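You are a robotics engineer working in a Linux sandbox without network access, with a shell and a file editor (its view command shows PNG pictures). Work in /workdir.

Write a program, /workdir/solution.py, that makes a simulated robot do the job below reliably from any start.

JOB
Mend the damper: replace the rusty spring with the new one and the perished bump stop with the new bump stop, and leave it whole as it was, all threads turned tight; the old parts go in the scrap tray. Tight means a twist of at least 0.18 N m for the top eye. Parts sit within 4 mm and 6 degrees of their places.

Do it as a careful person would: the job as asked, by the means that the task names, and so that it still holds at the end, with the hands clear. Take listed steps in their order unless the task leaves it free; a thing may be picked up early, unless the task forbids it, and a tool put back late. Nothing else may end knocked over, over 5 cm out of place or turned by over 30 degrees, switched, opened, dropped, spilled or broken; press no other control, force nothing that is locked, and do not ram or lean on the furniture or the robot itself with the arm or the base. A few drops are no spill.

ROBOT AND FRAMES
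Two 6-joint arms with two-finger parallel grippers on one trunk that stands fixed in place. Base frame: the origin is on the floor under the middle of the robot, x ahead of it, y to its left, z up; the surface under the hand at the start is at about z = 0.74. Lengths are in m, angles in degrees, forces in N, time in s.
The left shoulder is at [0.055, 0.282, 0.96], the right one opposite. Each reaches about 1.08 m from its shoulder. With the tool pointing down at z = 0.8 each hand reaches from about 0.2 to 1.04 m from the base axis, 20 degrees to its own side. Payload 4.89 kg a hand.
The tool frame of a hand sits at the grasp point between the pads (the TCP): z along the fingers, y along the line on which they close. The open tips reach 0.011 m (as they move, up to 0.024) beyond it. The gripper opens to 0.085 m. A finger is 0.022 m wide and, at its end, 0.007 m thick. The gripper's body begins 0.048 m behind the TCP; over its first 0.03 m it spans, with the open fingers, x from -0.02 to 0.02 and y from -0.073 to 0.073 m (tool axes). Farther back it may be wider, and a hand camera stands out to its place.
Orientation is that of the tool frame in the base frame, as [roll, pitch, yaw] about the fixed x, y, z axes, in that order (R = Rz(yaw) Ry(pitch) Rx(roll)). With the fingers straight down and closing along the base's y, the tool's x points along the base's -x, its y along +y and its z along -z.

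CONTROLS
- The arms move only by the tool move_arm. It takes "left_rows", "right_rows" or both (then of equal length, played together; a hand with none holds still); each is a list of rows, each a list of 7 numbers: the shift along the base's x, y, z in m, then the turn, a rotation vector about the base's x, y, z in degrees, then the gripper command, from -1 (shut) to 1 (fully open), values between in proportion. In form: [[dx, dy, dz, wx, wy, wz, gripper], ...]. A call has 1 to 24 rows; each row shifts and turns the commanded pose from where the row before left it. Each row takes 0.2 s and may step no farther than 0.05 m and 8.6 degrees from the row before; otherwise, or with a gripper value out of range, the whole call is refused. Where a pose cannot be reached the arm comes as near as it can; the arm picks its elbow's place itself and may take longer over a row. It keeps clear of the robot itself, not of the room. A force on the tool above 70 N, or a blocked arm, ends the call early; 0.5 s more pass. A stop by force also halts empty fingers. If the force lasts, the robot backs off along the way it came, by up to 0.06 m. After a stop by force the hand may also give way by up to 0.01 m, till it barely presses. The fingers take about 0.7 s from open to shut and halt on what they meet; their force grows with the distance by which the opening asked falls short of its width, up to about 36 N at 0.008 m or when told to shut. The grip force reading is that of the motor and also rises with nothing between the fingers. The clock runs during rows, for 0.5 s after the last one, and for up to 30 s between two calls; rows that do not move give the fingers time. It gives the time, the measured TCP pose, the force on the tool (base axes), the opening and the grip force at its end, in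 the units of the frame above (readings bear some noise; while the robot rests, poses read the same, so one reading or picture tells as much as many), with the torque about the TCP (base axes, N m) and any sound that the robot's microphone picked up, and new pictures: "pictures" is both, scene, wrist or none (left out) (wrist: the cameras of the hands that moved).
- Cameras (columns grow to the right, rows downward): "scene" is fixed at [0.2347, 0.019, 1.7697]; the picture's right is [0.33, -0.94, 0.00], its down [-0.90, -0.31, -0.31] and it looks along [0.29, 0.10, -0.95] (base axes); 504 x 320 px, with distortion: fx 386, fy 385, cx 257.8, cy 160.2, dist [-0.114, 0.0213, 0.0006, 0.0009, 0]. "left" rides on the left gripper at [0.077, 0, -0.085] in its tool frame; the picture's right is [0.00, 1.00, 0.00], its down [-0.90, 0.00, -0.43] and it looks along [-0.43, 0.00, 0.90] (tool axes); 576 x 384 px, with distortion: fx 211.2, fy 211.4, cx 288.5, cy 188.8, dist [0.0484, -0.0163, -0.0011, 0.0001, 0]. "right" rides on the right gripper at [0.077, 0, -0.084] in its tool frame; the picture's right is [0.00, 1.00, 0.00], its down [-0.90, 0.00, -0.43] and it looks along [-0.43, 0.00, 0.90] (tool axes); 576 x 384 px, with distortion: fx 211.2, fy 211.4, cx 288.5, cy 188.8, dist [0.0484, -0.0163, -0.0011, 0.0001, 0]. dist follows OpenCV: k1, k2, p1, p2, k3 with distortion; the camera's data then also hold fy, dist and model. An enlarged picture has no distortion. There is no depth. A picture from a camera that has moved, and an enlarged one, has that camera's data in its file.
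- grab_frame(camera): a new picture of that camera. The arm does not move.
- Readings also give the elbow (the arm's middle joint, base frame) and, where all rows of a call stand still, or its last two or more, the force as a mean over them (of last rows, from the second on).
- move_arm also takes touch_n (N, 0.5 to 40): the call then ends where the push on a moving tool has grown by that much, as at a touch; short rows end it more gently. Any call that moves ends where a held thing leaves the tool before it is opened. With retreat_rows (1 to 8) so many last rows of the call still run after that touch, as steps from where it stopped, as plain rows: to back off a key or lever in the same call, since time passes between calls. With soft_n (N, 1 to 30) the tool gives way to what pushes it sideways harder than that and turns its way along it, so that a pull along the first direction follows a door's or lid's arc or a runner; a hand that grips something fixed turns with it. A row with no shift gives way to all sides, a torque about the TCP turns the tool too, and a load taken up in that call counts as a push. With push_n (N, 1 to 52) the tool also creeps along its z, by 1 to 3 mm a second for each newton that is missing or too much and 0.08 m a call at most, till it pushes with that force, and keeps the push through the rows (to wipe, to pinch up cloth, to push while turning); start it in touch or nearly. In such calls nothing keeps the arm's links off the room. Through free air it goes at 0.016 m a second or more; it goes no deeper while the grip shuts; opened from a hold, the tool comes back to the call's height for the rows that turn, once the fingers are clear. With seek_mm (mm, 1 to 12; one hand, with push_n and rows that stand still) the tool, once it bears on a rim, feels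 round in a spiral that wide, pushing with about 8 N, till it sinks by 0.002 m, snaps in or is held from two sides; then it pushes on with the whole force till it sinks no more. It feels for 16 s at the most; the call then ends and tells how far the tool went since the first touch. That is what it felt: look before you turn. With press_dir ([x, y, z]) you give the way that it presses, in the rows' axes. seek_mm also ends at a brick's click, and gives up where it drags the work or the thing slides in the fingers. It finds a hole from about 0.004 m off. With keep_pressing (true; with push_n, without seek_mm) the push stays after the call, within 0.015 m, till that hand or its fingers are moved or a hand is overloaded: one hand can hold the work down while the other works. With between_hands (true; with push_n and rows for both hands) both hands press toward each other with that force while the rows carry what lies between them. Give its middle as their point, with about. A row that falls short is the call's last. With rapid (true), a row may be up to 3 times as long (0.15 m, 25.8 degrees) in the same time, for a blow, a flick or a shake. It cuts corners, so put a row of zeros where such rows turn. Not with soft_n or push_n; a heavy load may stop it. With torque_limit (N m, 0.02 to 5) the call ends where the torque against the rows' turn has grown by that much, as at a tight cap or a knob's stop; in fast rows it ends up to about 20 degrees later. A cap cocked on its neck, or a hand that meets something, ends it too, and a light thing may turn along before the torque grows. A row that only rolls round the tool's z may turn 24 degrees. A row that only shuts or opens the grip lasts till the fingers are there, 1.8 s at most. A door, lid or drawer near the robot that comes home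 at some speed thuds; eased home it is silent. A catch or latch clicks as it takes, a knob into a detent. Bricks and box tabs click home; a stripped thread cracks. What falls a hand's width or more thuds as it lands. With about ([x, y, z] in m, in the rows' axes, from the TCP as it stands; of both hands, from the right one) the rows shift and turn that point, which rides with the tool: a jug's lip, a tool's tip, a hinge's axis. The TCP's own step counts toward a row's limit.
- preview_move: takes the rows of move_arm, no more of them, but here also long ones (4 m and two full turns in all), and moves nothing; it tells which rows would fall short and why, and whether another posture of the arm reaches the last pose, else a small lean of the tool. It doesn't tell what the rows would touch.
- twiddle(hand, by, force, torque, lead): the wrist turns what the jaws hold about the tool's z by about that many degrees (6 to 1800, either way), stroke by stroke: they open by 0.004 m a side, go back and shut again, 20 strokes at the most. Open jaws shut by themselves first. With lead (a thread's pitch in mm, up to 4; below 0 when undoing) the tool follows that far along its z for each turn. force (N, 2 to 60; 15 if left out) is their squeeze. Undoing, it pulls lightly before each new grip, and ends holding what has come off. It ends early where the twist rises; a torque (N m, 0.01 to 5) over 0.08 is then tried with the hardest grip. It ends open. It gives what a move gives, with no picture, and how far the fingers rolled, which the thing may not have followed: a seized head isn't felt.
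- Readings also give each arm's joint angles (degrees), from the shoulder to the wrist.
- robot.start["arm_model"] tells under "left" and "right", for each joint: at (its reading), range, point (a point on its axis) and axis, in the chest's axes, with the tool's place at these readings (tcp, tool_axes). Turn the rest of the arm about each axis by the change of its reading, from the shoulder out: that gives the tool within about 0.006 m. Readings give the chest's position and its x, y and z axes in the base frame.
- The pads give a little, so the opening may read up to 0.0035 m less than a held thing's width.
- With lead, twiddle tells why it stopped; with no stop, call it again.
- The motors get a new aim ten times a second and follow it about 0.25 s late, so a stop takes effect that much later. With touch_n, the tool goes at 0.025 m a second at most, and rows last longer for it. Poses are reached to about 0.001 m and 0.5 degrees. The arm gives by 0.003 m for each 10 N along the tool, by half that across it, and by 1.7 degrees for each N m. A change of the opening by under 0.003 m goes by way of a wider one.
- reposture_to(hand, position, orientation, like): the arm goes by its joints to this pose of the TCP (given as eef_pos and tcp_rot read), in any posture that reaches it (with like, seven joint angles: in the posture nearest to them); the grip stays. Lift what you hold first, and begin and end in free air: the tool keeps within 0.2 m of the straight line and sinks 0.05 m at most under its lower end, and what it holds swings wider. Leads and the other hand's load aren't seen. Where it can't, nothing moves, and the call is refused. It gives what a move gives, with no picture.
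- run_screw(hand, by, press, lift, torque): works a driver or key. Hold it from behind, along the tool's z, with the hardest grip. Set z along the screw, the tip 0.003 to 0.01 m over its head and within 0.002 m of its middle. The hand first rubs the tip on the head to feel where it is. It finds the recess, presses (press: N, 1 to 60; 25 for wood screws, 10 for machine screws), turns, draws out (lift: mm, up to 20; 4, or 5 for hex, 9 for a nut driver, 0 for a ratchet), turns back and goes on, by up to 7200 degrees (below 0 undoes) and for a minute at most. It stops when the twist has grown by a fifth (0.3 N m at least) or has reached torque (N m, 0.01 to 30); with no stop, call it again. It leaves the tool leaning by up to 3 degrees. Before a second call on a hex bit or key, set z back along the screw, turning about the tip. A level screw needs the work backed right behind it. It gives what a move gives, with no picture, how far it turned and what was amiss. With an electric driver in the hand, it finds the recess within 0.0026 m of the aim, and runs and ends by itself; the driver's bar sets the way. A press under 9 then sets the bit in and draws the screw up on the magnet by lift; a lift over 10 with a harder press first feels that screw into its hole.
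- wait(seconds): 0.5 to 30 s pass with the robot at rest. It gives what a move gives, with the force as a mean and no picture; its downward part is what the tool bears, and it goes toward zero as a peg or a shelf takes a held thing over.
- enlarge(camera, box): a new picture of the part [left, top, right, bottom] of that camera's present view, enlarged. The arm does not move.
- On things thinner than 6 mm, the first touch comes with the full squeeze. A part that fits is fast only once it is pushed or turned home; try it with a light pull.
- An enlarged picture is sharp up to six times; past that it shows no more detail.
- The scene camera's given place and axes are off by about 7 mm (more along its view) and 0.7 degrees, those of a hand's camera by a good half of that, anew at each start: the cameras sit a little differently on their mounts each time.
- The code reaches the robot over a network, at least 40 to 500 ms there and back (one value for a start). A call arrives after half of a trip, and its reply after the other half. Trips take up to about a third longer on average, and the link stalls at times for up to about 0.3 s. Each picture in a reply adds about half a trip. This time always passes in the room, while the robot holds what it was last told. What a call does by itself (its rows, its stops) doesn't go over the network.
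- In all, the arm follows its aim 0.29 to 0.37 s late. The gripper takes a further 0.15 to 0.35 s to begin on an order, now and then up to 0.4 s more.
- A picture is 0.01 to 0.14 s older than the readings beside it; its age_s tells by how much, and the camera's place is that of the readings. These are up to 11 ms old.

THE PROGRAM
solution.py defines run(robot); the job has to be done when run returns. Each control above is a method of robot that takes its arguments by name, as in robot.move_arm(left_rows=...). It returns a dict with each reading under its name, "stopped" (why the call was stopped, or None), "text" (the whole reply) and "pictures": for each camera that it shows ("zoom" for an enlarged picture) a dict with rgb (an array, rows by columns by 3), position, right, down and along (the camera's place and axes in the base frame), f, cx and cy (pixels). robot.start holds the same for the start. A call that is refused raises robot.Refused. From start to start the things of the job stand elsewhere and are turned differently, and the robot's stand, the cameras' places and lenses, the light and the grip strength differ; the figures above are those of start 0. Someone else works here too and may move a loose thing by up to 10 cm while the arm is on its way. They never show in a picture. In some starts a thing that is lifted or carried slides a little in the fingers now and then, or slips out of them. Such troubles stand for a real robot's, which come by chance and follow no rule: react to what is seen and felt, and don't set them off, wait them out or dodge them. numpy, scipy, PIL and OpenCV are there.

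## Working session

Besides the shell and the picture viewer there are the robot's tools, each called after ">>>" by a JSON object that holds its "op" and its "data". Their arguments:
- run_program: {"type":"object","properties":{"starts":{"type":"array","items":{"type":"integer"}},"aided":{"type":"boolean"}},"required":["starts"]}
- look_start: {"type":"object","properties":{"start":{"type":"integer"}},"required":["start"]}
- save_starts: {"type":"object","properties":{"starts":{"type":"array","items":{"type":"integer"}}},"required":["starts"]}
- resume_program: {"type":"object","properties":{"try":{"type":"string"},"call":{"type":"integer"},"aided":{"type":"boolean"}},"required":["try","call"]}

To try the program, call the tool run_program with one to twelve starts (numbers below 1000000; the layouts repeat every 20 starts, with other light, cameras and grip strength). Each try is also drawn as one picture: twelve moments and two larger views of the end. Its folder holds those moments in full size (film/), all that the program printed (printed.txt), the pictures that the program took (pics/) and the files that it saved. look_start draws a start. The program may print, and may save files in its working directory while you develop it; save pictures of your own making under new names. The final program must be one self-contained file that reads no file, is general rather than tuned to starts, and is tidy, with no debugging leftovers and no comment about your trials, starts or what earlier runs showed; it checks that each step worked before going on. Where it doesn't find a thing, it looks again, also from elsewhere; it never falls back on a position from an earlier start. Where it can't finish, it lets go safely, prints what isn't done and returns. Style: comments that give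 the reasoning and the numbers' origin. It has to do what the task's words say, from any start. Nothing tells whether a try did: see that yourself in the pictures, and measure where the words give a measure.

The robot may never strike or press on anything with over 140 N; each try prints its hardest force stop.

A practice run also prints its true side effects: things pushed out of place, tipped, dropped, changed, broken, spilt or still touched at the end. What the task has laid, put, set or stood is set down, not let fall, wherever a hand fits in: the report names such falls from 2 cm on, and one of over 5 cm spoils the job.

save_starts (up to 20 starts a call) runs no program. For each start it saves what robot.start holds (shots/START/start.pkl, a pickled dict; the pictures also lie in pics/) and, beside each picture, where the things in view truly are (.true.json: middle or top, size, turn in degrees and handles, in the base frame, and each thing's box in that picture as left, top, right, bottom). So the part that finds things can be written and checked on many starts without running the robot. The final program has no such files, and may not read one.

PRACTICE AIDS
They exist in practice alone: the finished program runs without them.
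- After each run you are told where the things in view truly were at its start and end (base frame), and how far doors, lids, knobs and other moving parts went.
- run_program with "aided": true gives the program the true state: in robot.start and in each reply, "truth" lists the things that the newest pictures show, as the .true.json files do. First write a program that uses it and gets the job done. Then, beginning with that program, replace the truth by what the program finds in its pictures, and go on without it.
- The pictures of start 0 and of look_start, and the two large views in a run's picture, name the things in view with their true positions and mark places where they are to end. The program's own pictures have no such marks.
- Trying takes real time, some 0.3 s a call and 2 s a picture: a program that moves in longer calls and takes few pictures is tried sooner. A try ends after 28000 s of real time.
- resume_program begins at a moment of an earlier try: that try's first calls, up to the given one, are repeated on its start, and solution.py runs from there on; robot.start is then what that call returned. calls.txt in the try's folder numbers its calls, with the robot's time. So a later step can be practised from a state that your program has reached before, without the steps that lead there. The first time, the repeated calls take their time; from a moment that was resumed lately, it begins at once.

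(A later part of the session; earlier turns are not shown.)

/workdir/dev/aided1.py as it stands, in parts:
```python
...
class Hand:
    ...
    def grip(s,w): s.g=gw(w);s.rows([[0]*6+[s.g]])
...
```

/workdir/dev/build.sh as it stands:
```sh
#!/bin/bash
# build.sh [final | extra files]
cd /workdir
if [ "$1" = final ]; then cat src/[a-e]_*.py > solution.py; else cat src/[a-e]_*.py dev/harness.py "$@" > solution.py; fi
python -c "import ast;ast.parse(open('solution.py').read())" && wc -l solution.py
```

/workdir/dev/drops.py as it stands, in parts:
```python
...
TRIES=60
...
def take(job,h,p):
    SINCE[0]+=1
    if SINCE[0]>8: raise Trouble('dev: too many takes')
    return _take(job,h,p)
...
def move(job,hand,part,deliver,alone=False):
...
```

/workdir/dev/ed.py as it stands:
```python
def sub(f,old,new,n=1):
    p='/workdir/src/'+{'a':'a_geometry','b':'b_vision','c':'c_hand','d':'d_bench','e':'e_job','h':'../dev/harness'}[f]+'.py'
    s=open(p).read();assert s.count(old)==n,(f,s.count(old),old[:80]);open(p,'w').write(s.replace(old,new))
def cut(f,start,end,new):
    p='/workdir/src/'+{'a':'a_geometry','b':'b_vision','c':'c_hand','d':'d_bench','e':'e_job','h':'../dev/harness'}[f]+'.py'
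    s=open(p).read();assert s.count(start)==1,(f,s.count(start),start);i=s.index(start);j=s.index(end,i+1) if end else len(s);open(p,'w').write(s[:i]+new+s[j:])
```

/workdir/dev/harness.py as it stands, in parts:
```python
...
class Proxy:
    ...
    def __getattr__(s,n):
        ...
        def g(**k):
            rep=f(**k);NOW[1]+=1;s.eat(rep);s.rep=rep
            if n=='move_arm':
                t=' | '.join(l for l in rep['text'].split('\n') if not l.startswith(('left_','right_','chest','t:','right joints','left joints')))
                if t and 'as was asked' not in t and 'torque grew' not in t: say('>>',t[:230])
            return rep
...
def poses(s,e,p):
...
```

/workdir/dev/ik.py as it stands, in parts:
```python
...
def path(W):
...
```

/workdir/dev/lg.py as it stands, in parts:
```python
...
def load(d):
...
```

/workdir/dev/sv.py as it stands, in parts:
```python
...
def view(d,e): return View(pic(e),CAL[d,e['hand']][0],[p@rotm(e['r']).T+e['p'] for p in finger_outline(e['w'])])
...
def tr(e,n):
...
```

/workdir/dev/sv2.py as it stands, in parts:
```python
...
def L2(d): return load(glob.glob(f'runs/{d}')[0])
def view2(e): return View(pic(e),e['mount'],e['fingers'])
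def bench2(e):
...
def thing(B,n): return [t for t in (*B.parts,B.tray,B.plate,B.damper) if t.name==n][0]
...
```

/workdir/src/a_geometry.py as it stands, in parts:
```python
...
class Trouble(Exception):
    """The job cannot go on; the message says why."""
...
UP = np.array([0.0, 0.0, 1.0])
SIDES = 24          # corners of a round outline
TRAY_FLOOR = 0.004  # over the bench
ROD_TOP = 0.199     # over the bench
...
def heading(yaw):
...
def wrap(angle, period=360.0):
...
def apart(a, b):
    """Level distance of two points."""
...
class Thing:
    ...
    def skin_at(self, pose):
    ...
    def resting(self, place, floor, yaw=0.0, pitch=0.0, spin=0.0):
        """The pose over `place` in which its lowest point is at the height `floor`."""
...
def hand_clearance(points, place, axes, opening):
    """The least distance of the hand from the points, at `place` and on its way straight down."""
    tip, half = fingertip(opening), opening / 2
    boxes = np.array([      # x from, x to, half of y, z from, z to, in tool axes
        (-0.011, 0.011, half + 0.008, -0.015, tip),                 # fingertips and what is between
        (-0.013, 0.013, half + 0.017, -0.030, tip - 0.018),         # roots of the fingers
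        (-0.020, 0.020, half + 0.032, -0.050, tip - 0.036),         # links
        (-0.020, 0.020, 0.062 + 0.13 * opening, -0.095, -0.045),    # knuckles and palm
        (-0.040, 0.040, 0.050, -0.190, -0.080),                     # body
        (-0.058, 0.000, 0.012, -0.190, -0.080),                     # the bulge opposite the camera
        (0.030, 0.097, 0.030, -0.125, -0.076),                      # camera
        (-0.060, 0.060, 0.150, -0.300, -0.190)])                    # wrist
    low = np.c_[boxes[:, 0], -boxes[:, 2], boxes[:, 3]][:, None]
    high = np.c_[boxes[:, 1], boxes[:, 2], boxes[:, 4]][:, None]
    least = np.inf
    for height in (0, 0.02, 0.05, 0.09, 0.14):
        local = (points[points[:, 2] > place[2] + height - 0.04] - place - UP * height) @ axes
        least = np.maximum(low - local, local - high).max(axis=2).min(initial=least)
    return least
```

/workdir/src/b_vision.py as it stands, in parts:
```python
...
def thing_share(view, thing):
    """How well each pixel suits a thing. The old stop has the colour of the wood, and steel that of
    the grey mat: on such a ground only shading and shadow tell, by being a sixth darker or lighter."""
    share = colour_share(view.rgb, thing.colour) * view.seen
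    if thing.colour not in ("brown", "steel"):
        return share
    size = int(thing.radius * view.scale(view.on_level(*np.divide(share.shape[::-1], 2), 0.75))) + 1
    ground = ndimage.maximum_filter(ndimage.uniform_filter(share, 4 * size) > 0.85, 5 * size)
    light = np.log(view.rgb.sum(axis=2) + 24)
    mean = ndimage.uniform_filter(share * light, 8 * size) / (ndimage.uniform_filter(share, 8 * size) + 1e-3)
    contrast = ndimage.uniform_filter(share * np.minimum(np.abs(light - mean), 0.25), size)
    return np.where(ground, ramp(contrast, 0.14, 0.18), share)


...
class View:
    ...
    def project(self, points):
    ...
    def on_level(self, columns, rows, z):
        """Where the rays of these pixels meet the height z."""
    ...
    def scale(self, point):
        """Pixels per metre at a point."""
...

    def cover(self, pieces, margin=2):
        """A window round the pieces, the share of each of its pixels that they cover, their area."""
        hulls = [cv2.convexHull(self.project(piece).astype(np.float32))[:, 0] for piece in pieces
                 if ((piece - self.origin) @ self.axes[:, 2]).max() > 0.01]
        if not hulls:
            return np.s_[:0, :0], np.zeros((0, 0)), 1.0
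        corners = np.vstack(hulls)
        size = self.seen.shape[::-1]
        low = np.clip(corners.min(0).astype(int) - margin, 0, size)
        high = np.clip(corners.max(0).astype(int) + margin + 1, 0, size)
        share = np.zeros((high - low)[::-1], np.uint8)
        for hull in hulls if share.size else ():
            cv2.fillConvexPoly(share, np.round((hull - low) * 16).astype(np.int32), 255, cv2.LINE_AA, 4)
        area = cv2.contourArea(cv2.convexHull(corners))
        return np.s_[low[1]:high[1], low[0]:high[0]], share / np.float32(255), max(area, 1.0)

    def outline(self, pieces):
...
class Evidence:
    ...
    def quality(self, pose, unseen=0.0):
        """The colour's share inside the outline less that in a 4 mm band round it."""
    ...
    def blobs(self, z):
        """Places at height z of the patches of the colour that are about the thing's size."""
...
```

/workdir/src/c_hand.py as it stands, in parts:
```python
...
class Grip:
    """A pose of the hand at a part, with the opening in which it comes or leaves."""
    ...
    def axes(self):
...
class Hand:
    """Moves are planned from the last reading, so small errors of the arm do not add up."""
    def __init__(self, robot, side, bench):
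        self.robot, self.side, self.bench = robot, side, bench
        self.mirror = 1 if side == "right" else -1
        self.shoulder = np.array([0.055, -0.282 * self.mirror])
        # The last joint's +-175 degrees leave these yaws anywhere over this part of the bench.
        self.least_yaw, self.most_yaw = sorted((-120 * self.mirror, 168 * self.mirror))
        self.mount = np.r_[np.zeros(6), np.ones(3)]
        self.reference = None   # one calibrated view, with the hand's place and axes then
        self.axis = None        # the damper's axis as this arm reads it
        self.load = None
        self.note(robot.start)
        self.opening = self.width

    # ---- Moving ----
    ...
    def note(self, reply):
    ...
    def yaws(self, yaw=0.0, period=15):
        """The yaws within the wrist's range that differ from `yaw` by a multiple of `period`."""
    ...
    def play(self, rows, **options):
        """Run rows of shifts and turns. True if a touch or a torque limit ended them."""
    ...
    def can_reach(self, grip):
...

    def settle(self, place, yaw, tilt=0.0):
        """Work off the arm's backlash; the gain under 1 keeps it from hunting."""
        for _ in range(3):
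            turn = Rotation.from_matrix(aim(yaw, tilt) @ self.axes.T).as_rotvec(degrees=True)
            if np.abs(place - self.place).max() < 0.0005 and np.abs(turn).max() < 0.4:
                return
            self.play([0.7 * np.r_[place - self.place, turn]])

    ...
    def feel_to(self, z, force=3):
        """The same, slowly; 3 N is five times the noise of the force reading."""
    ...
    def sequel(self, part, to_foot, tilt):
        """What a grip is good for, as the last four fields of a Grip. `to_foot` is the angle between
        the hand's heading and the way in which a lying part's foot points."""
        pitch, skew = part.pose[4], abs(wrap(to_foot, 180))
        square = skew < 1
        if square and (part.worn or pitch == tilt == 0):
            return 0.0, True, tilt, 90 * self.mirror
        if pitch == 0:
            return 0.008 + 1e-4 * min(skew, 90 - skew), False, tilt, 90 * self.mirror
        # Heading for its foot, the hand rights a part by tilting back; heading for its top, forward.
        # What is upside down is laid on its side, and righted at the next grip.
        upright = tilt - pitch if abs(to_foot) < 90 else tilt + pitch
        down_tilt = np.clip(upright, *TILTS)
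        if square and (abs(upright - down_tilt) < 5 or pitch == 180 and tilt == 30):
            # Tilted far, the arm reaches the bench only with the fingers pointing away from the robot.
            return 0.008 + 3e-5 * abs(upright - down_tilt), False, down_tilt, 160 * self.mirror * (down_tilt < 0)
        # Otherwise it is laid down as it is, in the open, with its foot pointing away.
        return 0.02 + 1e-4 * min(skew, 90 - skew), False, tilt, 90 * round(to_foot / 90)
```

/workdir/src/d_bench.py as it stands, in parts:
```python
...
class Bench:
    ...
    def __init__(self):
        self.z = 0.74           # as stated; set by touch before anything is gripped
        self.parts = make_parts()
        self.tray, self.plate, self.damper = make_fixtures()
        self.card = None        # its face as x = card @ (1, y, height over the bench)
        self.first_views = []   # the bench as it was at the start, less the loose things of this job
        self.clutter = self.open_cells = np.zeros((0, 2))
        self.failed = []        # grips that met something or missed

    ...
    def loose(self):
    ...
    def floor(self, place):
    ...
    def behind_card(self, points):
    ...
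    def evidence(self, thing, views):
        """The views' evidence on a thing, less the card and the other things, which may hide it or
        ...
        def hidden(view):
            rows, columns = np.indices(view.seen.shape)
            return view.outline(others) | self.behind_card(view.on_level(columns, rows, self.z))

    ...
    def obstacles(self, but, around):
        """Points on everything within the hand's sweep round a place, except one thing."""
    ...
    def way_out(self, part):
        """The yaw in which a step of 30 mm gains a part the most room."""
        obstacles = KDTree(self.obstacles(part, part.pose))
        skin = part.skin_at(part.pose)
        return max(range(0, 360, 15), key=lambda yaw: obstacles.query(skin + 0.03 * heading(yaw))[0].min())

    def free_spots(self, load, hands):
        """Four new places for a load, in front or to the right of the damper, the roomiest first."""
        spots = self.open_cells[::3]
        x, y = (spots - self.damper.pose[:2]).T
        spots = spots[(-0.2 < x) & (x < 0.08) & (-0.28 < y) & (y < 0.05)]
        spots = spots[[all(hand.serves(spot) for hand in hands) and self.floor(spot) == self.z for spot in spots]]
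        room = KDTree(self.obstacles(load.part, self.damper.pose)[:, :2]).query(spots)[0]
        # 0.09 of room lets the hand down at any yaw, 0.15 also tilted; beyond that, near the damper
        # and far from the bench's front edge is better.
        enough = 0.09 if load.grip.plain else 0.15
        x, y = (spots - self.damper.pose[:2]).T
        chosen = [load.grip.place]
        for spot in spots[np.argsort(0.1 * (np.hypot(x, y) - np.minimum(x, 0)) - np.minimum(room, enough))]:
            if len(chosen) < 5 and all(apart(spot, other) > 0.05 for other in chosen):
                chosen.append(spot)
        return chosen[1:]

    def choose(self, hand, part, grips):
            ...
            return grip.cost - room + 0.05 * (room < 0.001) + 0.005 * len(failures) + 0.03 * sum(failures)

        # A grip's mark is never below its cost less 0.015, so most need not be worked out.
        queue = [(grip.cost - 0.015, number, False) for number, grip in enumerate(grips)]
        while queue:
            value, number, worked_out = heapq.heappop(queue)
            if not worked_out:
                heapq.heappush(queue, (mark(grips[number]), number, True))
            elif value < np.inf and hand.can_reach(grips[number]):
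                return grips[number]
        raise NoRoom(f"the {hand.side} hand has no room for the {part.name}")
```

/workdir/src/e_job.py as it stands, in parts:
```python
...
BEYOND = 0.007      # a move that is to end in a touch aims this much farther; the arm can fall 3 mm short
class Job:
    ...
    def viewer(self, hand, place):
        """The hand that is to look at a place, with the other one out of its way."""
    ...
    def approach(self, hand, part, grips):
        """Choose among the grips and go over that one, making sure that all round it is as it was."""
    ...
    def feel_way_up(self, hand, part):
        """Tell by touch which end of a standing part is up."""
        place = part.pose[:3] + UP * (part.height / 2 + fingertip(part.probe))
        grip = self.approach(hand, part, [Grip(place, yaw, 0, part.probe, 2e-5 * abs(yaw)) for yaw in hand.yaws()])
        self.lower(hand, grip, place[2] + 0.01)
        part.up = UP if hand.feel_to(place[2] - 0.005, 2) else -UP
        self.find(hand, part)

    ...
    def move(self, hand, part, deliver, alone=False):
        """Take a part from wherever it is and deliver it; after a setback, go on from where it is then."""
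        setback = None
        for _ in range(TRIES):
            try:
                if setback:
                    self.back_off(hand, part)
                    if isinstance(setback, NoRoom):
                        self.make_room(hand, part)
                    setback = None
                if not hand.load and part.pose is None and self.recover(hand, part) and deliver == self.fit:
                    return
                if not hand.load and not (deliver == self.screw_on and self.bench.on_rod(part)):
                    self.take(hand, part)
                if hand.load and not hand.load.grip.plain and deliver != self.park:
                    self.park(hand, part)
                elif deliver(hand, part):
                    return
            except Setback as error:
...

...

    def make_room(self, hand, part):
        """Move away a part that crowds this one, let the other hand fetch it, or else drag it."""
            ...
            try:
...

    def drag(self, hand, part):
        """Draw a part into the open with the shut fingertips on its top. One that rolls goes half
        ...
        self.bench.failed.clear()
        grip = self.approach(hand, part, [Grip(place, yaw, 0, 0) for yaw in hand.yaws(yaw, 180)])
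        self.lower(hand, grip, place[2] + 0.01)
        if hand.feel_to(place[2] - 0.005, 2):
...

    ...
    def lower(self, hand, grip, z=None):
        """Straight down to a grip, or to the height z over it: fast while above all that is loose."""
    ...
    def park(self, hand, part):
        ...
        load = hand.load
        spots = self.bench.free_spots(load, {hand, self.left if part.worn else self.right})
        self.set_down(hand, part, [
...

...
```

View /workdir/pics/v.png

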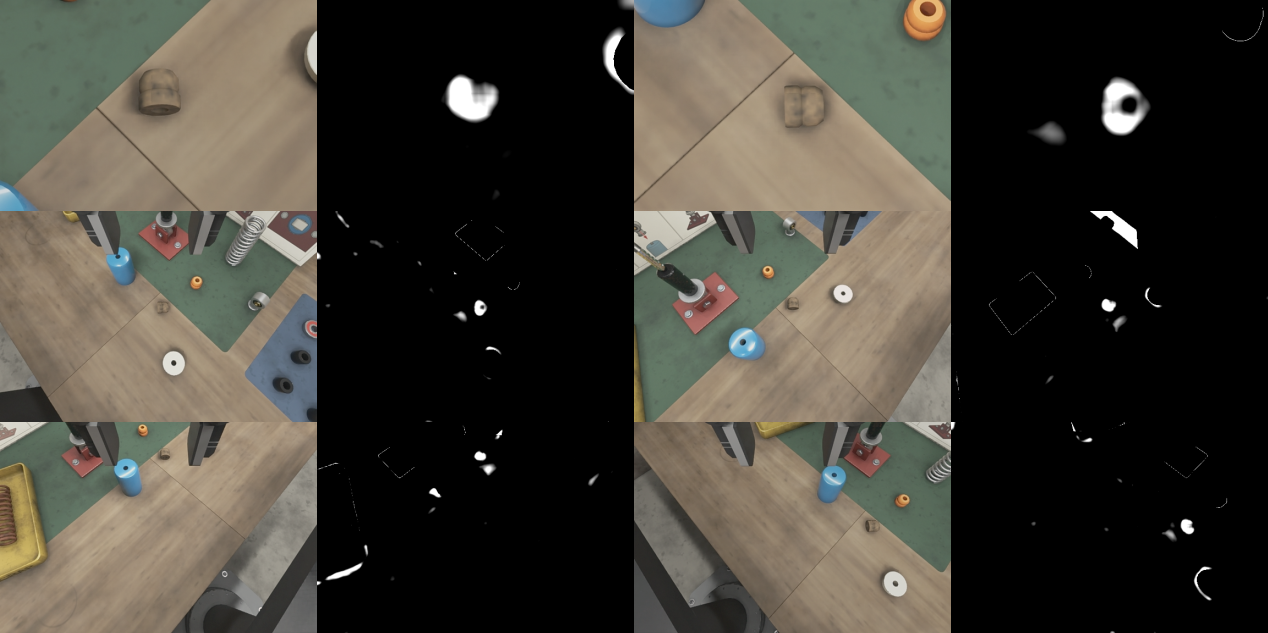

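```bash
cd /workdir && cat > /tmp/e4.py <<'EOF'
import sys;sys.path.insert(0,'/workdir/dev')
from ed import *
sub('b','''    size = int(thing.radius * view.scale(view.on_level(*np.divide(share.shape[::-1], 2), 0.75))) + 1
''','''    size = view.pixels(thing.radius)
''')
sub('b','''    def cover(self''','''    def pixels(self, length):
        """About how many pixels a length on the bench takes in the middle of the picture."""
        return int(length * self.scale(self.on_level(*np.divide(self.seen.shape[::-1], 2), BENCH))) + 1

    def cover(self''')
sub('a','''TRAY_FLOOR =''','''BENCH = 0.74        # its stated height
TRAY_FLOOR =''')
sub('d','''        self.z = 0.74           # as stated; set by touch''','''        self.z = BENCH          # set by touch''')
sub('d','''            return view.outline(others) | self.behind_card(view.on_level(columns, rows, self.z))''',
'''            with_shadows = ndimage.maximum_filter(view.outline(others), view.pixels(0.01))
            return with_shadows | self.behind_card(view.on_level(columns, rows, self.z))''')
# arm model
sub('a','''        (-0.060, 0.060, 0.150, -0.300, -0.190)])                    # wrist
''','''        (-0.050, 0.050, 0.050, -0.300, -0.190)])                    # flange
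''')
sub('c','''        self.load = None
        self.note(robot.start)''','''        self.load = None
        self.model = {name: np.array(value) for name, value in robot.start["arm_model"][side].items()}
        self.model["chest"] = np.array(robot.start["chest position"])
        self.note(robot.start)''')
sub('c','''    def settle(self, place''','''    def arm_clearance(self, points, grip):
        """The least distance of the forearm and the wrist from the points, with the hand in a grip."""
        model = self.model

        def chain(turns):
            """The joints, the TCP and a point 0.1 ahead of it."""
            joints = np.vstack([model["point"], model["tcp"], model["tcp"] + 0.1 * model["tool_axes"][2]])
            for number in reversed(range(len(turns))):
                turn = Rotation.from_rotvec(turns[number] * model["axis"][number])
                joints[number + 1:] = turn.apply(joints[number + 1:] - joints[number]) + joints[number]
            return joints + model["chest"]

        goal = grip.place + np.outer([0, 0.1], grip.axes[:, 2])
        turns = least_squares(lambda turns: np.r_[(chain(turns)[-2:] - goal).ravel(), 1e-3 * turns], np.zeros(6)).x
        joints = chain(turns)[3:7]
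        middles = np.linspace(joints[:-1], joints[1:], 20).reshape(-1, 3)
        return KDTree(middles).query(points)[0].min() - ARM_RADIUS

    def settle(self, place''')
sub('c','''TILTS = ''','''ARM_RADIUS = 0.07   # covers the housings of the wrist's joints
TILTS = ''')
sub('d','''            elif value < np.inf and hand.can_reach(grips[number]):
''','''            elif value < np.inf and hand.arm_clearance(points, grips[number]) > 0 and hand.can_reach(grips[number]):
''')
EOF
python /tmp/e4.py; cat dev/sv.py | head -12; cat > /tmp/p.py <<'EOF'
import sys;sys.path.insert(0,'dev')
from sv2 import *
import time
class R: start=pickle.load(open('shots/0/start.pkl','rb'))
print([k for k in R.start if 'chest' in k])
def at(run,call): return bench2([e for e in L2(run) if e['call']<=call][-1])
B=at('030_start110',376);h=Hand(R,'right',B);P=B.obstacles(None,np.array([.8,-.05]))
for dz in (0,.044,.1):
    g=Grip(np.array([.8298,-.0455,.7682+dz]),0,30,.056);t=time.time();print(dz,h.arm_clearance(P,g),h.arm_clearance(B.damper.skin_at(B.damper.pose),g),time.time()-t)
L=L2('030_start118');n='old bump stop'
for a,b in ((373,375),(377,379),(381,383),(386,388),(391,393)):
    es=[e for e in L if e['call'] in (a,b)];V=[view2(e) for e in es];B=bench2(es[0]);t=thing(B,n);t.pose=None;t.up=np.zeros(3)
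    ev=B.evidence(t,V)
    pl=[p for p in ev.blobs(.75)]
    print(a,len(pl),[(np.round((p[:2]-[.48,-.13])*1e3).tolist(),int(p[4]),round(q,2)) for p,q in B.poses(ev,pl)[:5]])
EOF
python /tmp/p.py; grep -B3 "103 mm early" runs/022_start4/out.txt | cut -c1-150
```

```text
"""offline access to the vision code"""
import sys,glob,pickle,time;sys.path.insert(0,'dev')
from lg import load,img,sheet
exec(''.join(open(f).read() for f in sorted(glob.glob('src/[a-e]_*.py'))))
RUNS=sorted(glob.glob('runs/01[345]*'))
def pic(e): p=dict(e['pic']);p['rgb']=img(e);return p
def rotm(r): return Rotation.from_euler('xyz',r,degrees=True).as_matrix()
try: CAL=pickle.load(open('dev/cal2.pkl','rb'))
except Exception: CAL={}
def view(d,e): return View(pic(e),CAL[d,e['hand']][0],[p@rotm(e['r']).T+e['p'] for p in finger_outline(e['w'])])
TN={'top eye':'top eye','shroud':'blue shroud','spring guide':'spring guide','rusty spring':'rusty spring','old bump stop':'perished bump stop','new spring':'new spring','new bump stop':'new bump stop','scrap tray':'scrap tray'}
def tr(e,n):
['chest position', 'chest axes']
0 -0.058420833591868726 -0.058420833591868726 0.015235662460327148
0.044 -0.03296794470538957 -0.03296794470538957 0.01077723503112793
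0.1 0.021569954206475048 0.021569954206475048 0.011102437973022461
373 2 [([0.0, 2.0], 0, 0.53), ([-0.0, 4.0], 90, 0.48), ([-2.0, 2.0], 90, 0.46), ([-1.0, 1.0], 90, 0.45)]
377 5 [([-0.0, 2.0], 0, 0.67), ([-0.0, 3.0], 90, 0.59), ([-2.0, 2.0], 90, 0.57), ([-1.0, 1.0], 90, 0.57), ([-38.0, 14.0], 0, 0.29)]
381 10 [([-3.0, 5.0], 90, 0.63), ([-4.0, 4.0], 90, 0.62), ([-1.0, 4.0], 0, 0.61), ([-4.0, 4.0], 90, 0.61), ([-37.0, 16.0], 0, 0.36)]
386 2 [([-4.0, -2.0], 90, 0.69), ([-4.0, -1.0], 90, 0.69), ([-2.0, 0.0], 0, 0.68), ([-5.0, -0.0], 90, 0.67), ([227.0, -301.0], 90, 0.36)]
391 10 [([4.0, 4.0], 0, 0.82), ([8.0, 128.0], 0, 0.71), ([167.0, -147.0], 0, 0.58), ([71.0, -146.0], 0, 0.54), ([168.0, -146.0], 90, 0.53)]
 876.0 #492   search right spring guide -> True err [-0.7 -0.5  0.4] rest [0. 0.] tilt 0 q 0.90@0 0.79@53 0.79@53 
 882.6 #496    search right spring guide -> True err [-0.7 -0.3  0.4] rest [0. 0.] tilt 0 q 0.90@0 0.79@53 0.79@53 
 882.6 #497    choose right spring guide -> G([ 593.5 -131.3  767.2] y30 t-30 o58 d-30 p0)  
Going on after a setback: the right hand met something 103 mm early.
```

```bash
cd /workdir && cat > /tmp/e5.py <<'EOF'
import sys;sys.path.insert(0,'/workdir/dev')
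from ed import *
cut('c','''    def arm_clearance''','''    def settle(self, place''','''    def arm_clearance(self, points, grip):
        """The least distance of the forearm and the wrist from the points, with the hand in a grip."""
        model = self.model
        back = np.array([[0], [WRIST]])

        def chain(turns):
            """The joints, the TCP and the middle of the wrist after these turns, in radians."""
            joints = np.vstack([model["point"], model["tcp"] - back * model["tool_axes"][2]])
            for number in reversed(range(len(turns))):
                turn = Rotation.from_rotvec(turns[number] * model["axis"][number])
                joints[number + 1:] = turn.apply(joints[number + 1:] - joints[number]) + joints[number]
            return joints + self.robot.start["chest position"]

        goal = grip.place - back * grip.axes[:, 2]
        turns = least_squares(lambda turns: np.r_[(chain(turns)[-2:] - goal).ravel(), 1e-3 * turns], np.zeros(6)).x
        joints = chain(turns)[[3, 4, 5, -1]]        # from the elbow on
        middles = np.linspace(joints[:-1], joints[1:], 20).reshape(-1, 3)
        return KDTree(middles).query(points)[0].min() - ARM_RADIUS

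''')
sub('c','''        self.model["chest"] = np.array(robot.start["chest position"])
''','')
sub('c','''ARM_RADIUS = ''','''WRIST = 0.242       # from the TCP back to where the last two joints' axes meet
ARM_RADIUS = ''')
sub('c','''        if square and (part.worn or pitch == tilt == 0):''','''        if part.worn and (square or part.height < 0.03) or square and pitch == tilt == 0:''')
# parking side
sub('d','''    def free_spots(self, load, hands):
        """Four new places for a load, in front or to the right of the damper, the roomiest first."""''','''    def free_spots(self, load, hands):
        """Four new places for a load that these hands reach, on the first one's side, the roomiest first."""''')
sub('d','(-0.28 < y) & (y < 0.05)]','(np.abs(y) < 0.28) & (y * hands[0].mirror < 0.05)]')
sub('e','self.bench.free_spots(load, {hand, self.left if part.worn else self.right})','self.bench.free_spots(load, [self.left if part.worn else self.right, hand])')
# drag
sub('d','''        return max(range(0, 360, 15), key=lambda yaw: obstacles.query(skin + 0.03 * heading(yaw))[0].min())''',
'''        return min(range(0, 360, 15),
                   key=lambda yaw: np.exp(-obstacles.query(skin + 0.03 * heading(yaw))[0] / 0.02).sum())''')
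sub('e','''        self.lower(hand, grip, place[2] + 0.01)
        if hand.feel_to(place[2] - 0.005, 2):
            hand.play(''','''        self.lower(hand, grip, place[2] + 0.035)     # it may lean on the tray's rim
        if hand.feel_to(place[2] - BEYOND, 2):
            hand.play(''')
EOF
python /tmp/e5.py; cat > /tmp/p.py <<'EOF'
import sys;sys.path.insert(0,'dev')
from sv2 import *
# false confirmations: ask for the old stop / eye round other parts, and nominal qualities with the new share
import collections
F=collections.defaultdict(list);Q=collections.defaultdict(list)
for d in sorted(glob.glob('runs/024_start*')+glob.glob('runs/030_start1[01]0')):
    L=load(d)
    for a,b in zip(L,L[1:]):
        if not(a['tag'].endswith('confirm') and b['tag']==a['tag'] and b['call']-a['call']==2): continue
        V=[view2(a),view2(b)];B=bench2(b)
        th=min([t for t in B.loose()],key=lambda t:sum(np.linalg.norm(v.project(t.pose[:3])-[288,192]) for v in V))
        t=tr(b,th.name)
        if not t or apart(t['centre'],th.pose)>.015: continue
        ev=B.evidence(th,V);p=ev.settle(th.resting(th.pose,B.floor(th.pose) if th is not B.tray else B.z,*th.pose[3:]))
        if t['tilt']==th.pose[4]: Q[th.name].append((ev.quality(p),apart(p,t['centre'])*1e3))
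        if th.pose[0]<B.damper.pose[0]-.09 and th.name!='old bump stop':
            s=thing(B,'old bump stop');s.pose=None;s.up=UP;s.rests=();ev=B.evidence(s,V)
            r=B.poses(ev,[p for p in ev.blobs(.75) if apart(p,th.pose)<.06]);F[th.name].append(round(r[0][1],2) if r else 0)
for k,v in Q.items(): v=np.array(v);print(k,len(v),'q min/med',v[:,0].min().round(2),np.median(v[:,0]).round(2),'err max',v[:,1].max().round(1))
print(dict(F))
EOF
time python /tmp/p.py
```

```text
top eye 17 q min/med 0.7 0.73 err max 2.0
shroud 17 q min/med 0.73 0.83 err max 2.0
spring guide 27 q min/med 0.59 0.92 err max 1.8
old bump stop 26 q min/med 0.58 0.75 err max 1.6
new bump stop 26 q min/med 0.82 0.92 err max 1.6
new spring 13 q min/med 0.53 0.93 err max 2.4
scrap tray 6 q min/med 0.92 0.94 err max 1.6
rusty spring 17 q min/med 0.58 0.61 err max 3.5
{'spring guide': [0, 0, 0, 0, 0, 0, 0, 0, 0, 0, 0, 0, 0, 0, 0], 'shroud': [0, 0, 0, 0, 0], 'rusty spring': [0.16, 0.14, 0, 0, 0.22], 'new bump stop': [0.59, 0, 0, 0, 0, 0, 0, 0, 0, 0, 0, 0, 0, 0, 0, 0, 0, 0], 'new spring': [0.69, 0.57, 0.42, 0.0, 0, 0]}
real	1m1.929s
user	1m1.204s
sys	0m0.776s
```

```bash
cd /workdir && cat > /tmp/e6.py <<'EOF'
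import sys;sys.path.insert(0,'/workdir/dev')
from ed import *
cut('e','''    def make_room''','''    def drag''','''    def make_room(self, hand, part, moved):
        """Let the other hand fetch a part, move away one that crowds it, or else drag it.
        `moved` holds the parts that have been moved for its sake already."""
        bench, other = self.bench, self.other(hand)
        crowding = sorted((thing for thing in bench.loose() if thing not in (part, bench.tray)
                           and apart(thing.pose, part.pose) < 0.06 + (thing.height + part.height) / 2),
                          key=lambda thing: apart(thing.pose, part.pose))
        for thing, helper in [(part, other), *itertools.product(crowding, (hand, other))]:
            try:
                if thing not in moved:
                    self.move(helper, thing, self.park, alone=True)
                    return moved.append(thing)
            except NoRoom:
                if helper.load:
                    raise Trouble(f"there is no room to set the {thing.name} down")
        self.drag(self.viewer(hand, part.pose), part)

''')
sub('e','''        setback = None
        for _ in range(TRIES):''','''        setback, moved = None, []
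        for _ in range(TRIES):''')
sub('e','self.make_room(hand, part)\n','self.make_room(hand, part, moved)\n')
sub('e','''        grip = self.approach(hand, part, [Grip(place, yaw, 0, 0) for yaw in hand.yaws(yaw, 180)])
''','''        grip = self.approach(hand, part, [
            Grip(place, turned, tilt, 0, 4e-4 * abs(tilt) + 1e-4 * abs(wrap(turned - yaw, 180)))
            for turned in hand.yaws(yaw, 30) for tilt in (0, -20, 20)])
''')
EOF
python /tmp/e6.py; sed -i 's/SINCE\[0\]>8/SINCE[0]>14/' dev/drops.py
python - <<'EOF'
s=open('/workdir/dev/harness.py').read()
s=s.replace("if t and 'as was asked'","t=t if not t.startswith('stops so far') or '|' in t else ''\n                if t and 'as was asked'")
open('/workdir/dev/harness.py','w').write(s)
EOF
cat > /tmp/x.py <<'EOF'
SEED=7;DROPS={'top eye':[1],'shroud':[1],'spring guide':[1],'rusty spring':[1],'old bump stop':[1]};STOP_AFTER=None
EOF
dev/build.sh /tmp/x.py dev/drops.py
```

```text
1642 solution.py
```

>>> {"op": "run_program", "data": {"starts": [107,119,105,112,114,116], "aided": true}}

```text
start 107: the program ran to its end; ended at 621 s after 344 calls; force stops 0; side effects: dp shroud on the floor; picture: runs/031_start107/film.png
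truly, at the start (base frame, m): new bump stop middle [0.768, -0.043, 0.75], turned 10.0 degrees; new spring middle [0.589, -0.116, 0.799], turned -21.0 degrees; blue shroud middle [0.655, -0.015, 0.893], turned -90.0 degrees; top eye middle [0.655, -0.015, 0.952], turned -90.0 degrees; rusty spring middle [0.655, -0.015, 0.861], turned -90.0 degrees; scrap top [0.61, 0.143, 0.744], turned -86.0 degrees
truly, at the end (base frame, m): new bump stop middle [0.768, -0.043, 0.75], turned 10.0 degrees; new spring middle [0.713, -0.167, 0.799], turned 141.0 degrees; spring guide middle [0.655, -0.015, 0.921], turned -75.0 degrees; blue shroud middle [0.287, -0.82, 0.039], turned -8.0 degrees; top eye middle [0.601, -0.154, 0.761], turned -90.0 degrees; rusty spring middle [0.655, -0.015, 0.861], turned -86.0 degrees; perished bump stop middle [0.655, -0.015, 0.885], turned -90.0 degrees; scrap top [0.61, 0.143, 0.744], turned -86.0 degrees; rubber bush middle [0.575, -0.415, 0.751], turned -90.0 degrees; head nut middle [0.59, 0.44, 0.749], turned -90.0 degrees; head nut middle [0.59, 0.49, 0.749], turned -90.0 degrees; rubber bush middle [0.575, -0.355, 0.751], turned -90.0 degrees; head nut middle [0.59, 0.39, 0.749], turned -90.0 degrees; head nut middle [0.59, 0.34, 0.749], turned -90.0 degrees; wheel hub middle [0.625, -0.545, 0.768], turned -90.0 degrees; rubber bush middle [0.633, -0.415, 0.751], turned -90.0 degrees
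 be found.
Not done: take off the shroud; take off the spring guide; lay the rusty spring in the tray; lay the old bump stop in the tray; fit the new bump stop; fit the new spring; fit the spring guide; fit the shroud; screw the top eye tight; check the tray.

start 119: the program ran to its end; ended at 2346 s after 1218 calls; force stops 0; side effects: dp shroud was dropped, not set down; dp spring old was dropped, not set down; dp eye was dropped, not set down; picture: runs/031_start119/film.png
truly, at the start (base frame, m): new bump stop middle [0.446, -0.144, 0.75], turned -47.0 degrees; new spring middle [0.605, -0.132, 0.799], turned -26.0 degrees; blue shroud middle [0.605, -0.015, 0.893], turned -90.0 degrees; top eye middle [0.605, -0.015, 0.952], turned -90.0 degrees; rusty spring middle [0.605, -0.015, 0.861], turned -90.0 degrees; scrap top [0.637, 0.14, 0.744], turned -80.0 degrees; scrap tray middle [0.637, 0.14, 0.755], turned -80.0 degrees
truly, at the end (base frame, m): new spring middle [0.605, -0.016, 0.861], turned -125.0 degrees; blue shroud middle [0.605, -0.014, 0.893], turned 136.0 degrees; top eye middle [0.605, -0.015, 0.952], turned 90.0 degrees; rusty spring middle [0.61, 0.133, 0.771], turned -108.0 degrees; perished bump stop middle [0.674, 0.147, 0.754], turned 128.0 degrees; scrap top [0.638, 0.139, 0.744], turned -80.0 degrees; rubber bush middle [0.525, -0.415, 0.751], turned -90.0 degrees; head nut middle [0.54, 0.44, 0.749], turned -90.0 degrees; head nut middle [0.54, 0.49, 0.749], turned -90.0 degrees; rubber bush middle [0.525, -0.355, 0.751], turned -90.0 degrees; head nut middle [0.54, 0.39, 0.749], turned -90.0 degrees; wheel hub middle [0.575, -0.545, 0.768], turned -90.0 degrees; head nut middle [0.54, 0.34, 0.749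], turned -90.0 degrees; rubber bush middle [0.583, -0.415, 0.751], turned -90.0 degrees; rubber bush middle [0.583, -0.355, 0.751], turned -90.0 degrees; hollow dowel middle [0.605, 0.475, 0.748], turned -90.0 degrees
p was dropped.
the left hand has no room for the old bump stop.
the right hand met something 15 mm early.
the left hand has no room for the old bump stop.
the left hand has no room for the old bump stop.
The damper is mended and the old parts are in the tray.

start 105: the program ran to its end; ended at 638 s after 362 calls; force stops 0; side effects: none; picture: runs/031_start105/film.png
truly, at the start (base frame, m): new bump stop middle [0.748, 0.038, 0.75], turned 26.0 degrees; new spring middle [0.64, -0.194, 0.799], turned -42.0 degrees; blue shroud middle [0.655, -0.015, 0.893], turned -90.0 degrees; top eye middle [0.655, -0.015, 0.952], turned -90.0 degrees; rusty spring middle [0.655, -0.015, 0.861], turned -90.0 degrees; scrap top [0.592, 0.156, 0.744], turned -100.0 degrees; scrap tray middle [0.592, 0.156, 0.755], turned -100.0 degrees; head nut middle [0.59, 0.34, 0.749], turned -90.0 degrees; plug cap middle [0.655, 0.35, 0.764], turned -90.0 degrees; head nut middle [0.59, 0.39, 0.749], turned -90.0 degrees
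truly, at the end (base frame, m): new bump stop middle [0.748, 0.038, 0.75], turned 26.0 degrees; new spring middle [0.64, -0.194, 0.799], turned -42.0 degrees; blue shroud middle [0.655, -0.015, 0.893], turned -88.0 degrees; top eye middle [0.834, -0.005, 0.756], turned 42.0 degrees; rusty spring middle [0.655, -0.015, 0.861], turned -88.0 degrees; scrap top [0.592, 0.156, 0.744], turned -100.0 degrees; rubber bush middle [0.575, -0.415, 0.751], turned -90.0 degrees; head nut middle [0.59, 0.44, 0.749], turned -90.0 degrees; head nut middle [0.59, 0.49, 0.749], turned -90.0 degrees; head nut middle [0.59, 0.39, 0.749], turned -90.0 degrees; rubber bush middle [0.575, -0.355, 0.751], turned -90.0 degrees; head nut middle [0.59, 0.34, 0.749], turned -90.0 degrees; wheel hub middle [0.625, -0.545, 0.768], turned -90.0 degrees; rubber bush middle [0.633, -0.415, 0.751], turned -90.0 degrees; hollow dowel middle [0.655, 0.475, 0.748], turned -90.0 degrees; rubber bush middle [0.633, -0.355, 0.751], turned -90.0 degrees
ake off the top eye; take off the shroud; take off the spring guide; lay the rusty spring in the tray; lay the old bump stop in the tray; fit the new bump stop; fit the new spring; fit the spring guide; fit the shroud; screw the top eye tight; check the tray.

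start 112: the program ran to its end; ended at 1424 s after 665 calls; force stops 0; side effects: dp spring old was dropped, not set down; dp shroud was dropped, not set down; dp eye was dropped, not set down; picture: runs/031_start112/film.png
truly, at the start (base frame, m): new bump stop middle [0.743, -0.043, 0.75], turned -98.0 degrees; new spring middle [0.471, -0.123, 0.799], turned -50.0 degrees; blue shroud middle [0.605, -0.065, 0.893], turned -90.0 degrees; top eye middle [0.605, -0.065, 0.952], turned -90.0 degrees; rusty spring middle [0.605, -0.065, 0.861], turned -90.0 degrees; scrap top [0.673, 0.088, 0.744], turned -115.0 degrees; rubber bush middle [0.525, -0.405, 0.751], turned -90.0 degrees; rubber bush middle [0.583, -0.405, 0.751], turned -90.0 degrees
truly, at the end (base frame, m): new bump stop middle [0.743, -0.043, 0.75], turned -98.0 degrees; new spring middle [0.47, -0.123, 0.799], turned -50.0 degrees; spring guide middle [0.513, -0.234, 0.748], turned 17.0 degrees; blue shroud middle [0.674, -0.306, 0.779], turned 121.0 degrees; top eye middle [0.616, -0.216, 0.761], turned -75.0 degrees; rusty spring middle [0.774, -0.008, 0.769], turned -43.0 degrees; perished bump stop middle [0.605, -0.065, 0.885], turned -90.0 degrees; scrap top [0.673, 0.088, 0.744], turned -115.0 degrees; rubber bush middle [0.525, -0.465, 0.751], turned -90.0 degrees; rubber bush middle [0.525, -0.405, 0.751], turned -90.0 degrees; head nut middle [0.54, 0.39, 0.749], turned -90.0 degrees; head nut middle [0.54, 0.34, 0.749], turned -90.0 degrees; rubber bush middle [0.583, -0.465, 0.751], turned -90.0 degrees; rubber bush middle [0.583, -0.405, 0.751], turned -90.0 degrees; wheel hub middle [0.575, -0.595, 0.768], turned -90.0 degrees; head nut middle [0.54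, 0.29, 0.749], turned -90.0 degrees
2 mm early.
Stopped: the new bump stop is not to be found.
Not done: lay the rusty spring in the tray; lay the old bump stop in the tray; fit the new bump stop; fit the new spring; fit the spring guide; fit the shroud; screw the top eye tight; check the tray.

start 114: the program ran to its end; ended at 813 s after 460 calls; force stops 0; side effects: none; picture: runs/031_start114/film.png
truly, at the start (base frame, m): new bump stop middle [0.669, -0.076, 0.75], turned 108.0 degrees; new spring middle [0.613, 0.007, 0.799], turned -96.0 degrees; blue shroud middle [0.555, 0.035, 0.893], turned -90.0 degrees; top eye middle [0.555, 0.035, 0.952], turned -90.0 degrees; rusty spring middle [0.555, 0.035, 0.861], turned -90.0 degrees; scrap top [0.555, 0.21, 0.744], turned -71.0 degrees
truly, at the end (base frame, m): new bump stop middle [0.669, -0.076, 0.75], turned 108.0 degrees; new spring middle [0.613, 0.007, 0.799], turned -96.0 degrees; spring guide middle [0.555, 0.035, 0.921], turned -86.0 degrees; blue shroud middle [0.399, -0.109, 0.779], turned 145.0 degrees; top eye middle [0.564, -0.105, 0.761], turned -90.0 degrees; rusty spring middle [0.555, 0.035, 0.861], turned -86.0 degrees; scrap top [0.555, 0.21, 0.744], turned -71.0 degrees; head nut middle [0.49, 0.44, 0.749], turned -90.0 degrees; head nut middle [0.49, 0.49, 0.749], turned -90.0 degrees; wheel hub middle [0.525, -0.495, 0.768], turned -90.0 degrees; rubber bush middle [0.475, -0.365, 0.751], turned -90.0 degrees; head nut middle [0.49, 0.39, 0.749], turned -90.0 degrees; head nut middle [0.49, 0.54, 0.749], turned -90.0 degrees; plug cap middle [0.555, 0.4, 0.764], turned -90.0 degrees; rubber bush middle [0.475, -0.305, 0.751], turned -90.0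 degrees; rubber bush middle [0.533, -0.365, 0.751], turned -90.0 degrees
any takes.
Not done: take off the shroud; take off the spring guide; lay the rusty spring in the tray; lay the old bump stop in the tray; fit the new bump stop; fit the new spring; fit the spring guide; fit the shroud; screw the top eye tight; check the tray.

start 116: the program ran to its end; ended at 1133 s after 572 calls; force stops 0; side effects: none; picture: runs/031_start116/film.png
truly, at the start (base frame, m): new bump stop middle [0.571, -0.181, 0.75], turned -117.0 degrees; new spring middle [0.652, -0.042, 0.799], turned 147.0 degrees; blue shroud middle [0.555, 0.035, 0.893], turned -90.0 degrees; top eye middle [0.555, 0.035, 0.952], turned -90.0 degrees; rusty spring middle [0.555, 0.035, 0.861], turned -90.0 degrees; scrap top [0.441, 0.191, 0.744], turned -84.0 degrees; plug cap middle [0.555, 0.4, 0.764], turned -90.0 degrees; reed valve middle [0.635, 0.435, 0.771], turned -90.0 degrees; spark plug middle [0.635, 0.505, 0.794], turned -90.0 degrees; rubber bush middle [0.533, -0.305, 0.751], turned -90.0 degrees; head nut middle [0.49, 0.39, 0.749], turned -90.0 degrees; rubber bush middle [0.475, -0.305, 0.751], turned -90.0 degrees; wheel bearing middle [0.595, -0.3, 0.745], turned -90.0 degrees; hollow dowel middle [0.555, 0.465, 0.748], turned -90.0 degrees; head nut middle [0.49, 0.44, 0.749], turned -90.0 degrees; spacer tube middle [0.595, -0.365, 0.757], turned -90.0 degrees
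truly, at the end (base frame, m): new bump stop middle [0.571, -0.181, 0.75], turned -117.0 degrees; new spring middle [0.652, -0.042, 0.799], turned 147.0 degrees; spring guide middle [0.555, 0.035, 0.921], turned -87.0 degrees; blue shroud middle [0.365, -0.024, 0.779], turned -9.0 degrees; top eye middle [0.498, -0.116, 0.761], turned -98.0 degrees; rusty spring middle [0.555, 0.035, 0.861], turned -87.0 degrees; scrap top [0.441, 0.191, 0.744], turned -84.0 degrees; head nut middle [0.49, 0.44, 0.749], turned -90.0 degrees; head nut middle [0.49, 0.49, 0.749], turned -90.0 degrees; wheel hub middle [0.525, -0.495, 0.768], turned -90.0 degrees; rubber bush middle [0.475, -0.365, 0.751], turned -90.0 degrees; head nut middle [0.49, 0.39, 0.749], turned -90.0 degrees; head nut middle [0.49, 0.54, 0.749], turned -90.0 degrees; plug cap middle [0.555, 0.4, 0.764], turned -90.0 degrees; rubber bush middle [0.475, -0.305, 0.751], turned -90.0 degrees; rubber bush middle [0.533, -0.365, 0.751], turned -90.0 degrees
any takes.
Not done: take off the shroud; take off the spring guide; lay the rusty spring in the tray; lay the old bump stop in the tray; fit the new bump stop; fit the new spring; fit the spring guide; fit the shroud; screw the top eye tight; check the tray.
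```

```bash
cd /workdir; ls; ls dev; wc -l src/*; cat dev/lo.sh; cat dev/build.sh; cat dev/drops.py
```

```text
dev
pics
runs
shots
solution.py
src
start0
aided1.py
base.py
build.sh
cal.pkl
cal1.py
cal2.pkl
drops.py
e1.py
e10.py
e2.py
e3.py
e4.py
e5.py
e6.py
e7.py
e8.py
e9.py
ed.py
harness.py
ik.py
lg.py
lo.sh
mont.py
pairs.pkl
pairs.py
src_v1
src_v2
src_v3
summ1.py
sv.py
sv2.py
t1.py
t10.py
t2.py
t3.py
t4.py
t5.py
t6.py
t7.py
t8.py
t9.py
t_refit.py
v1.py
v2.py
v3.py
v4.py
v5.py
v6.py
vis0.py
  217 src/a_geometry.py
  269 src/b_vision.py
  307 src/c_hand.py
  202 src/d_bench.py
  520 src/e_job.py
 1515 total
#!/bin/bash
# lo.sh run start [pattern to begin at] : compact log
sed -n "/${3:-FORCED}/,\$p" runs/$1_start$2/out.txt | grep -v -E "^Not done|feel_top.*->   $|withdraw| end$|heard: thud$" | sed -E 's/^ *[0-9.]+ //; s/ +/ /g; s/Going on after a setback/SB/; s/(right|left) (top|spring|new|old|rusty|shroud)/\1 \2/; s/0.2500 0.2700 //; s/0.1300 0.4500 //; s/\.0([],])/\1/g; s/; the commanded.*//; s/ cpu .*//' | cut -c1-150
#!/bin/bash
# build.sh [final | extra files]
cd /workdir
if [ "$1" = final ]; then cat src/[a-e]_*.py > solution.py; else cat src/[a-e]_*.py dev/harness.py "$@" > solution.py; fi
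python -c "import ast;ast.parse(open('solution.py').read())" && wc -l solution.py


# ---- recovery practice (dev only): let go of parts during carries. DROPS = {name: [first carry, second carry]} ----
TRIES=60
RNG=np.random.default_rng(SEED);SINCE=[0]
def drop(job,hand,part):
    B=job.bench;D=B.damper.pose[:2]
    r=np.random.default_rng(int(RNG.integers(1e6))+int(abs(hand.mount[3])*1e8))
    to=D+(np.array([r.uniform(-.08,.05),r.uniform(-.2,-.08)]) if hand.side=='right' else np.array([r.uniform(-.08,.05),r.uniform(.08,.18)]))
    if apart(hand.place,D)>.05: hand.travel(to,hand.yaw);to=D
    hand.to_height(hand.cruise)
    rows=hand.rows_through([(np.r_[to,hand.cruise],hand.yaw,hand.tilt)],.04,7)+[np.zeros(6)]*4
    k=int(r.integers(0,max(1,len(rows)-6)));c=min(1,2*(hand.width+.008)/.085-1)
    at=hand.place
    rep=hand.robot.move_arm(**{hand.side+'_rows':[[*map(float,x),float(c) if i>=k else -1.] for i,x in enumerate(rows)]});hand.note(rep)
    say('FORCED DROP',part.name,'from',(at[:2]-D)*1e3,'to',(to-D)*1e3,'row',k,'of',len(rows)-4,'D',D*1e3)
    SINCE[0]=0;hand.load=None;hand.robot.wait(seconds=2);raise Setback(f'the {part.name} was dropped')
_move=Job.move;SEENP={};_take=Job.take
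def take(job,h,p):
    SINCE[0]+=1
    if SINCE[0]>14: raise Trouble('dev: too many takes')
    return _take(job,h,p)
Job.take=take
def move(job,hand,part,deliver,alone=False):
    if alone: return _move(job,hand,part,deliver,alone)
    SINCE[0]=0;i=SEENP[part.name]=SEENP.get(part.name,-1)+1
    left=[(DROPS.get(part.name,[])+[0,0,0])[min(i,2)]]
    def d(h,p):
        if left[0]: left[0]-=1;drop(job,h,p)
        return deliver(h,p)
    _move(job,hand,part,d if left[0] else deliver)
    if STOP_AFTER==(part.name,i): raise Trouble('dev: done')
Job.move=move
```

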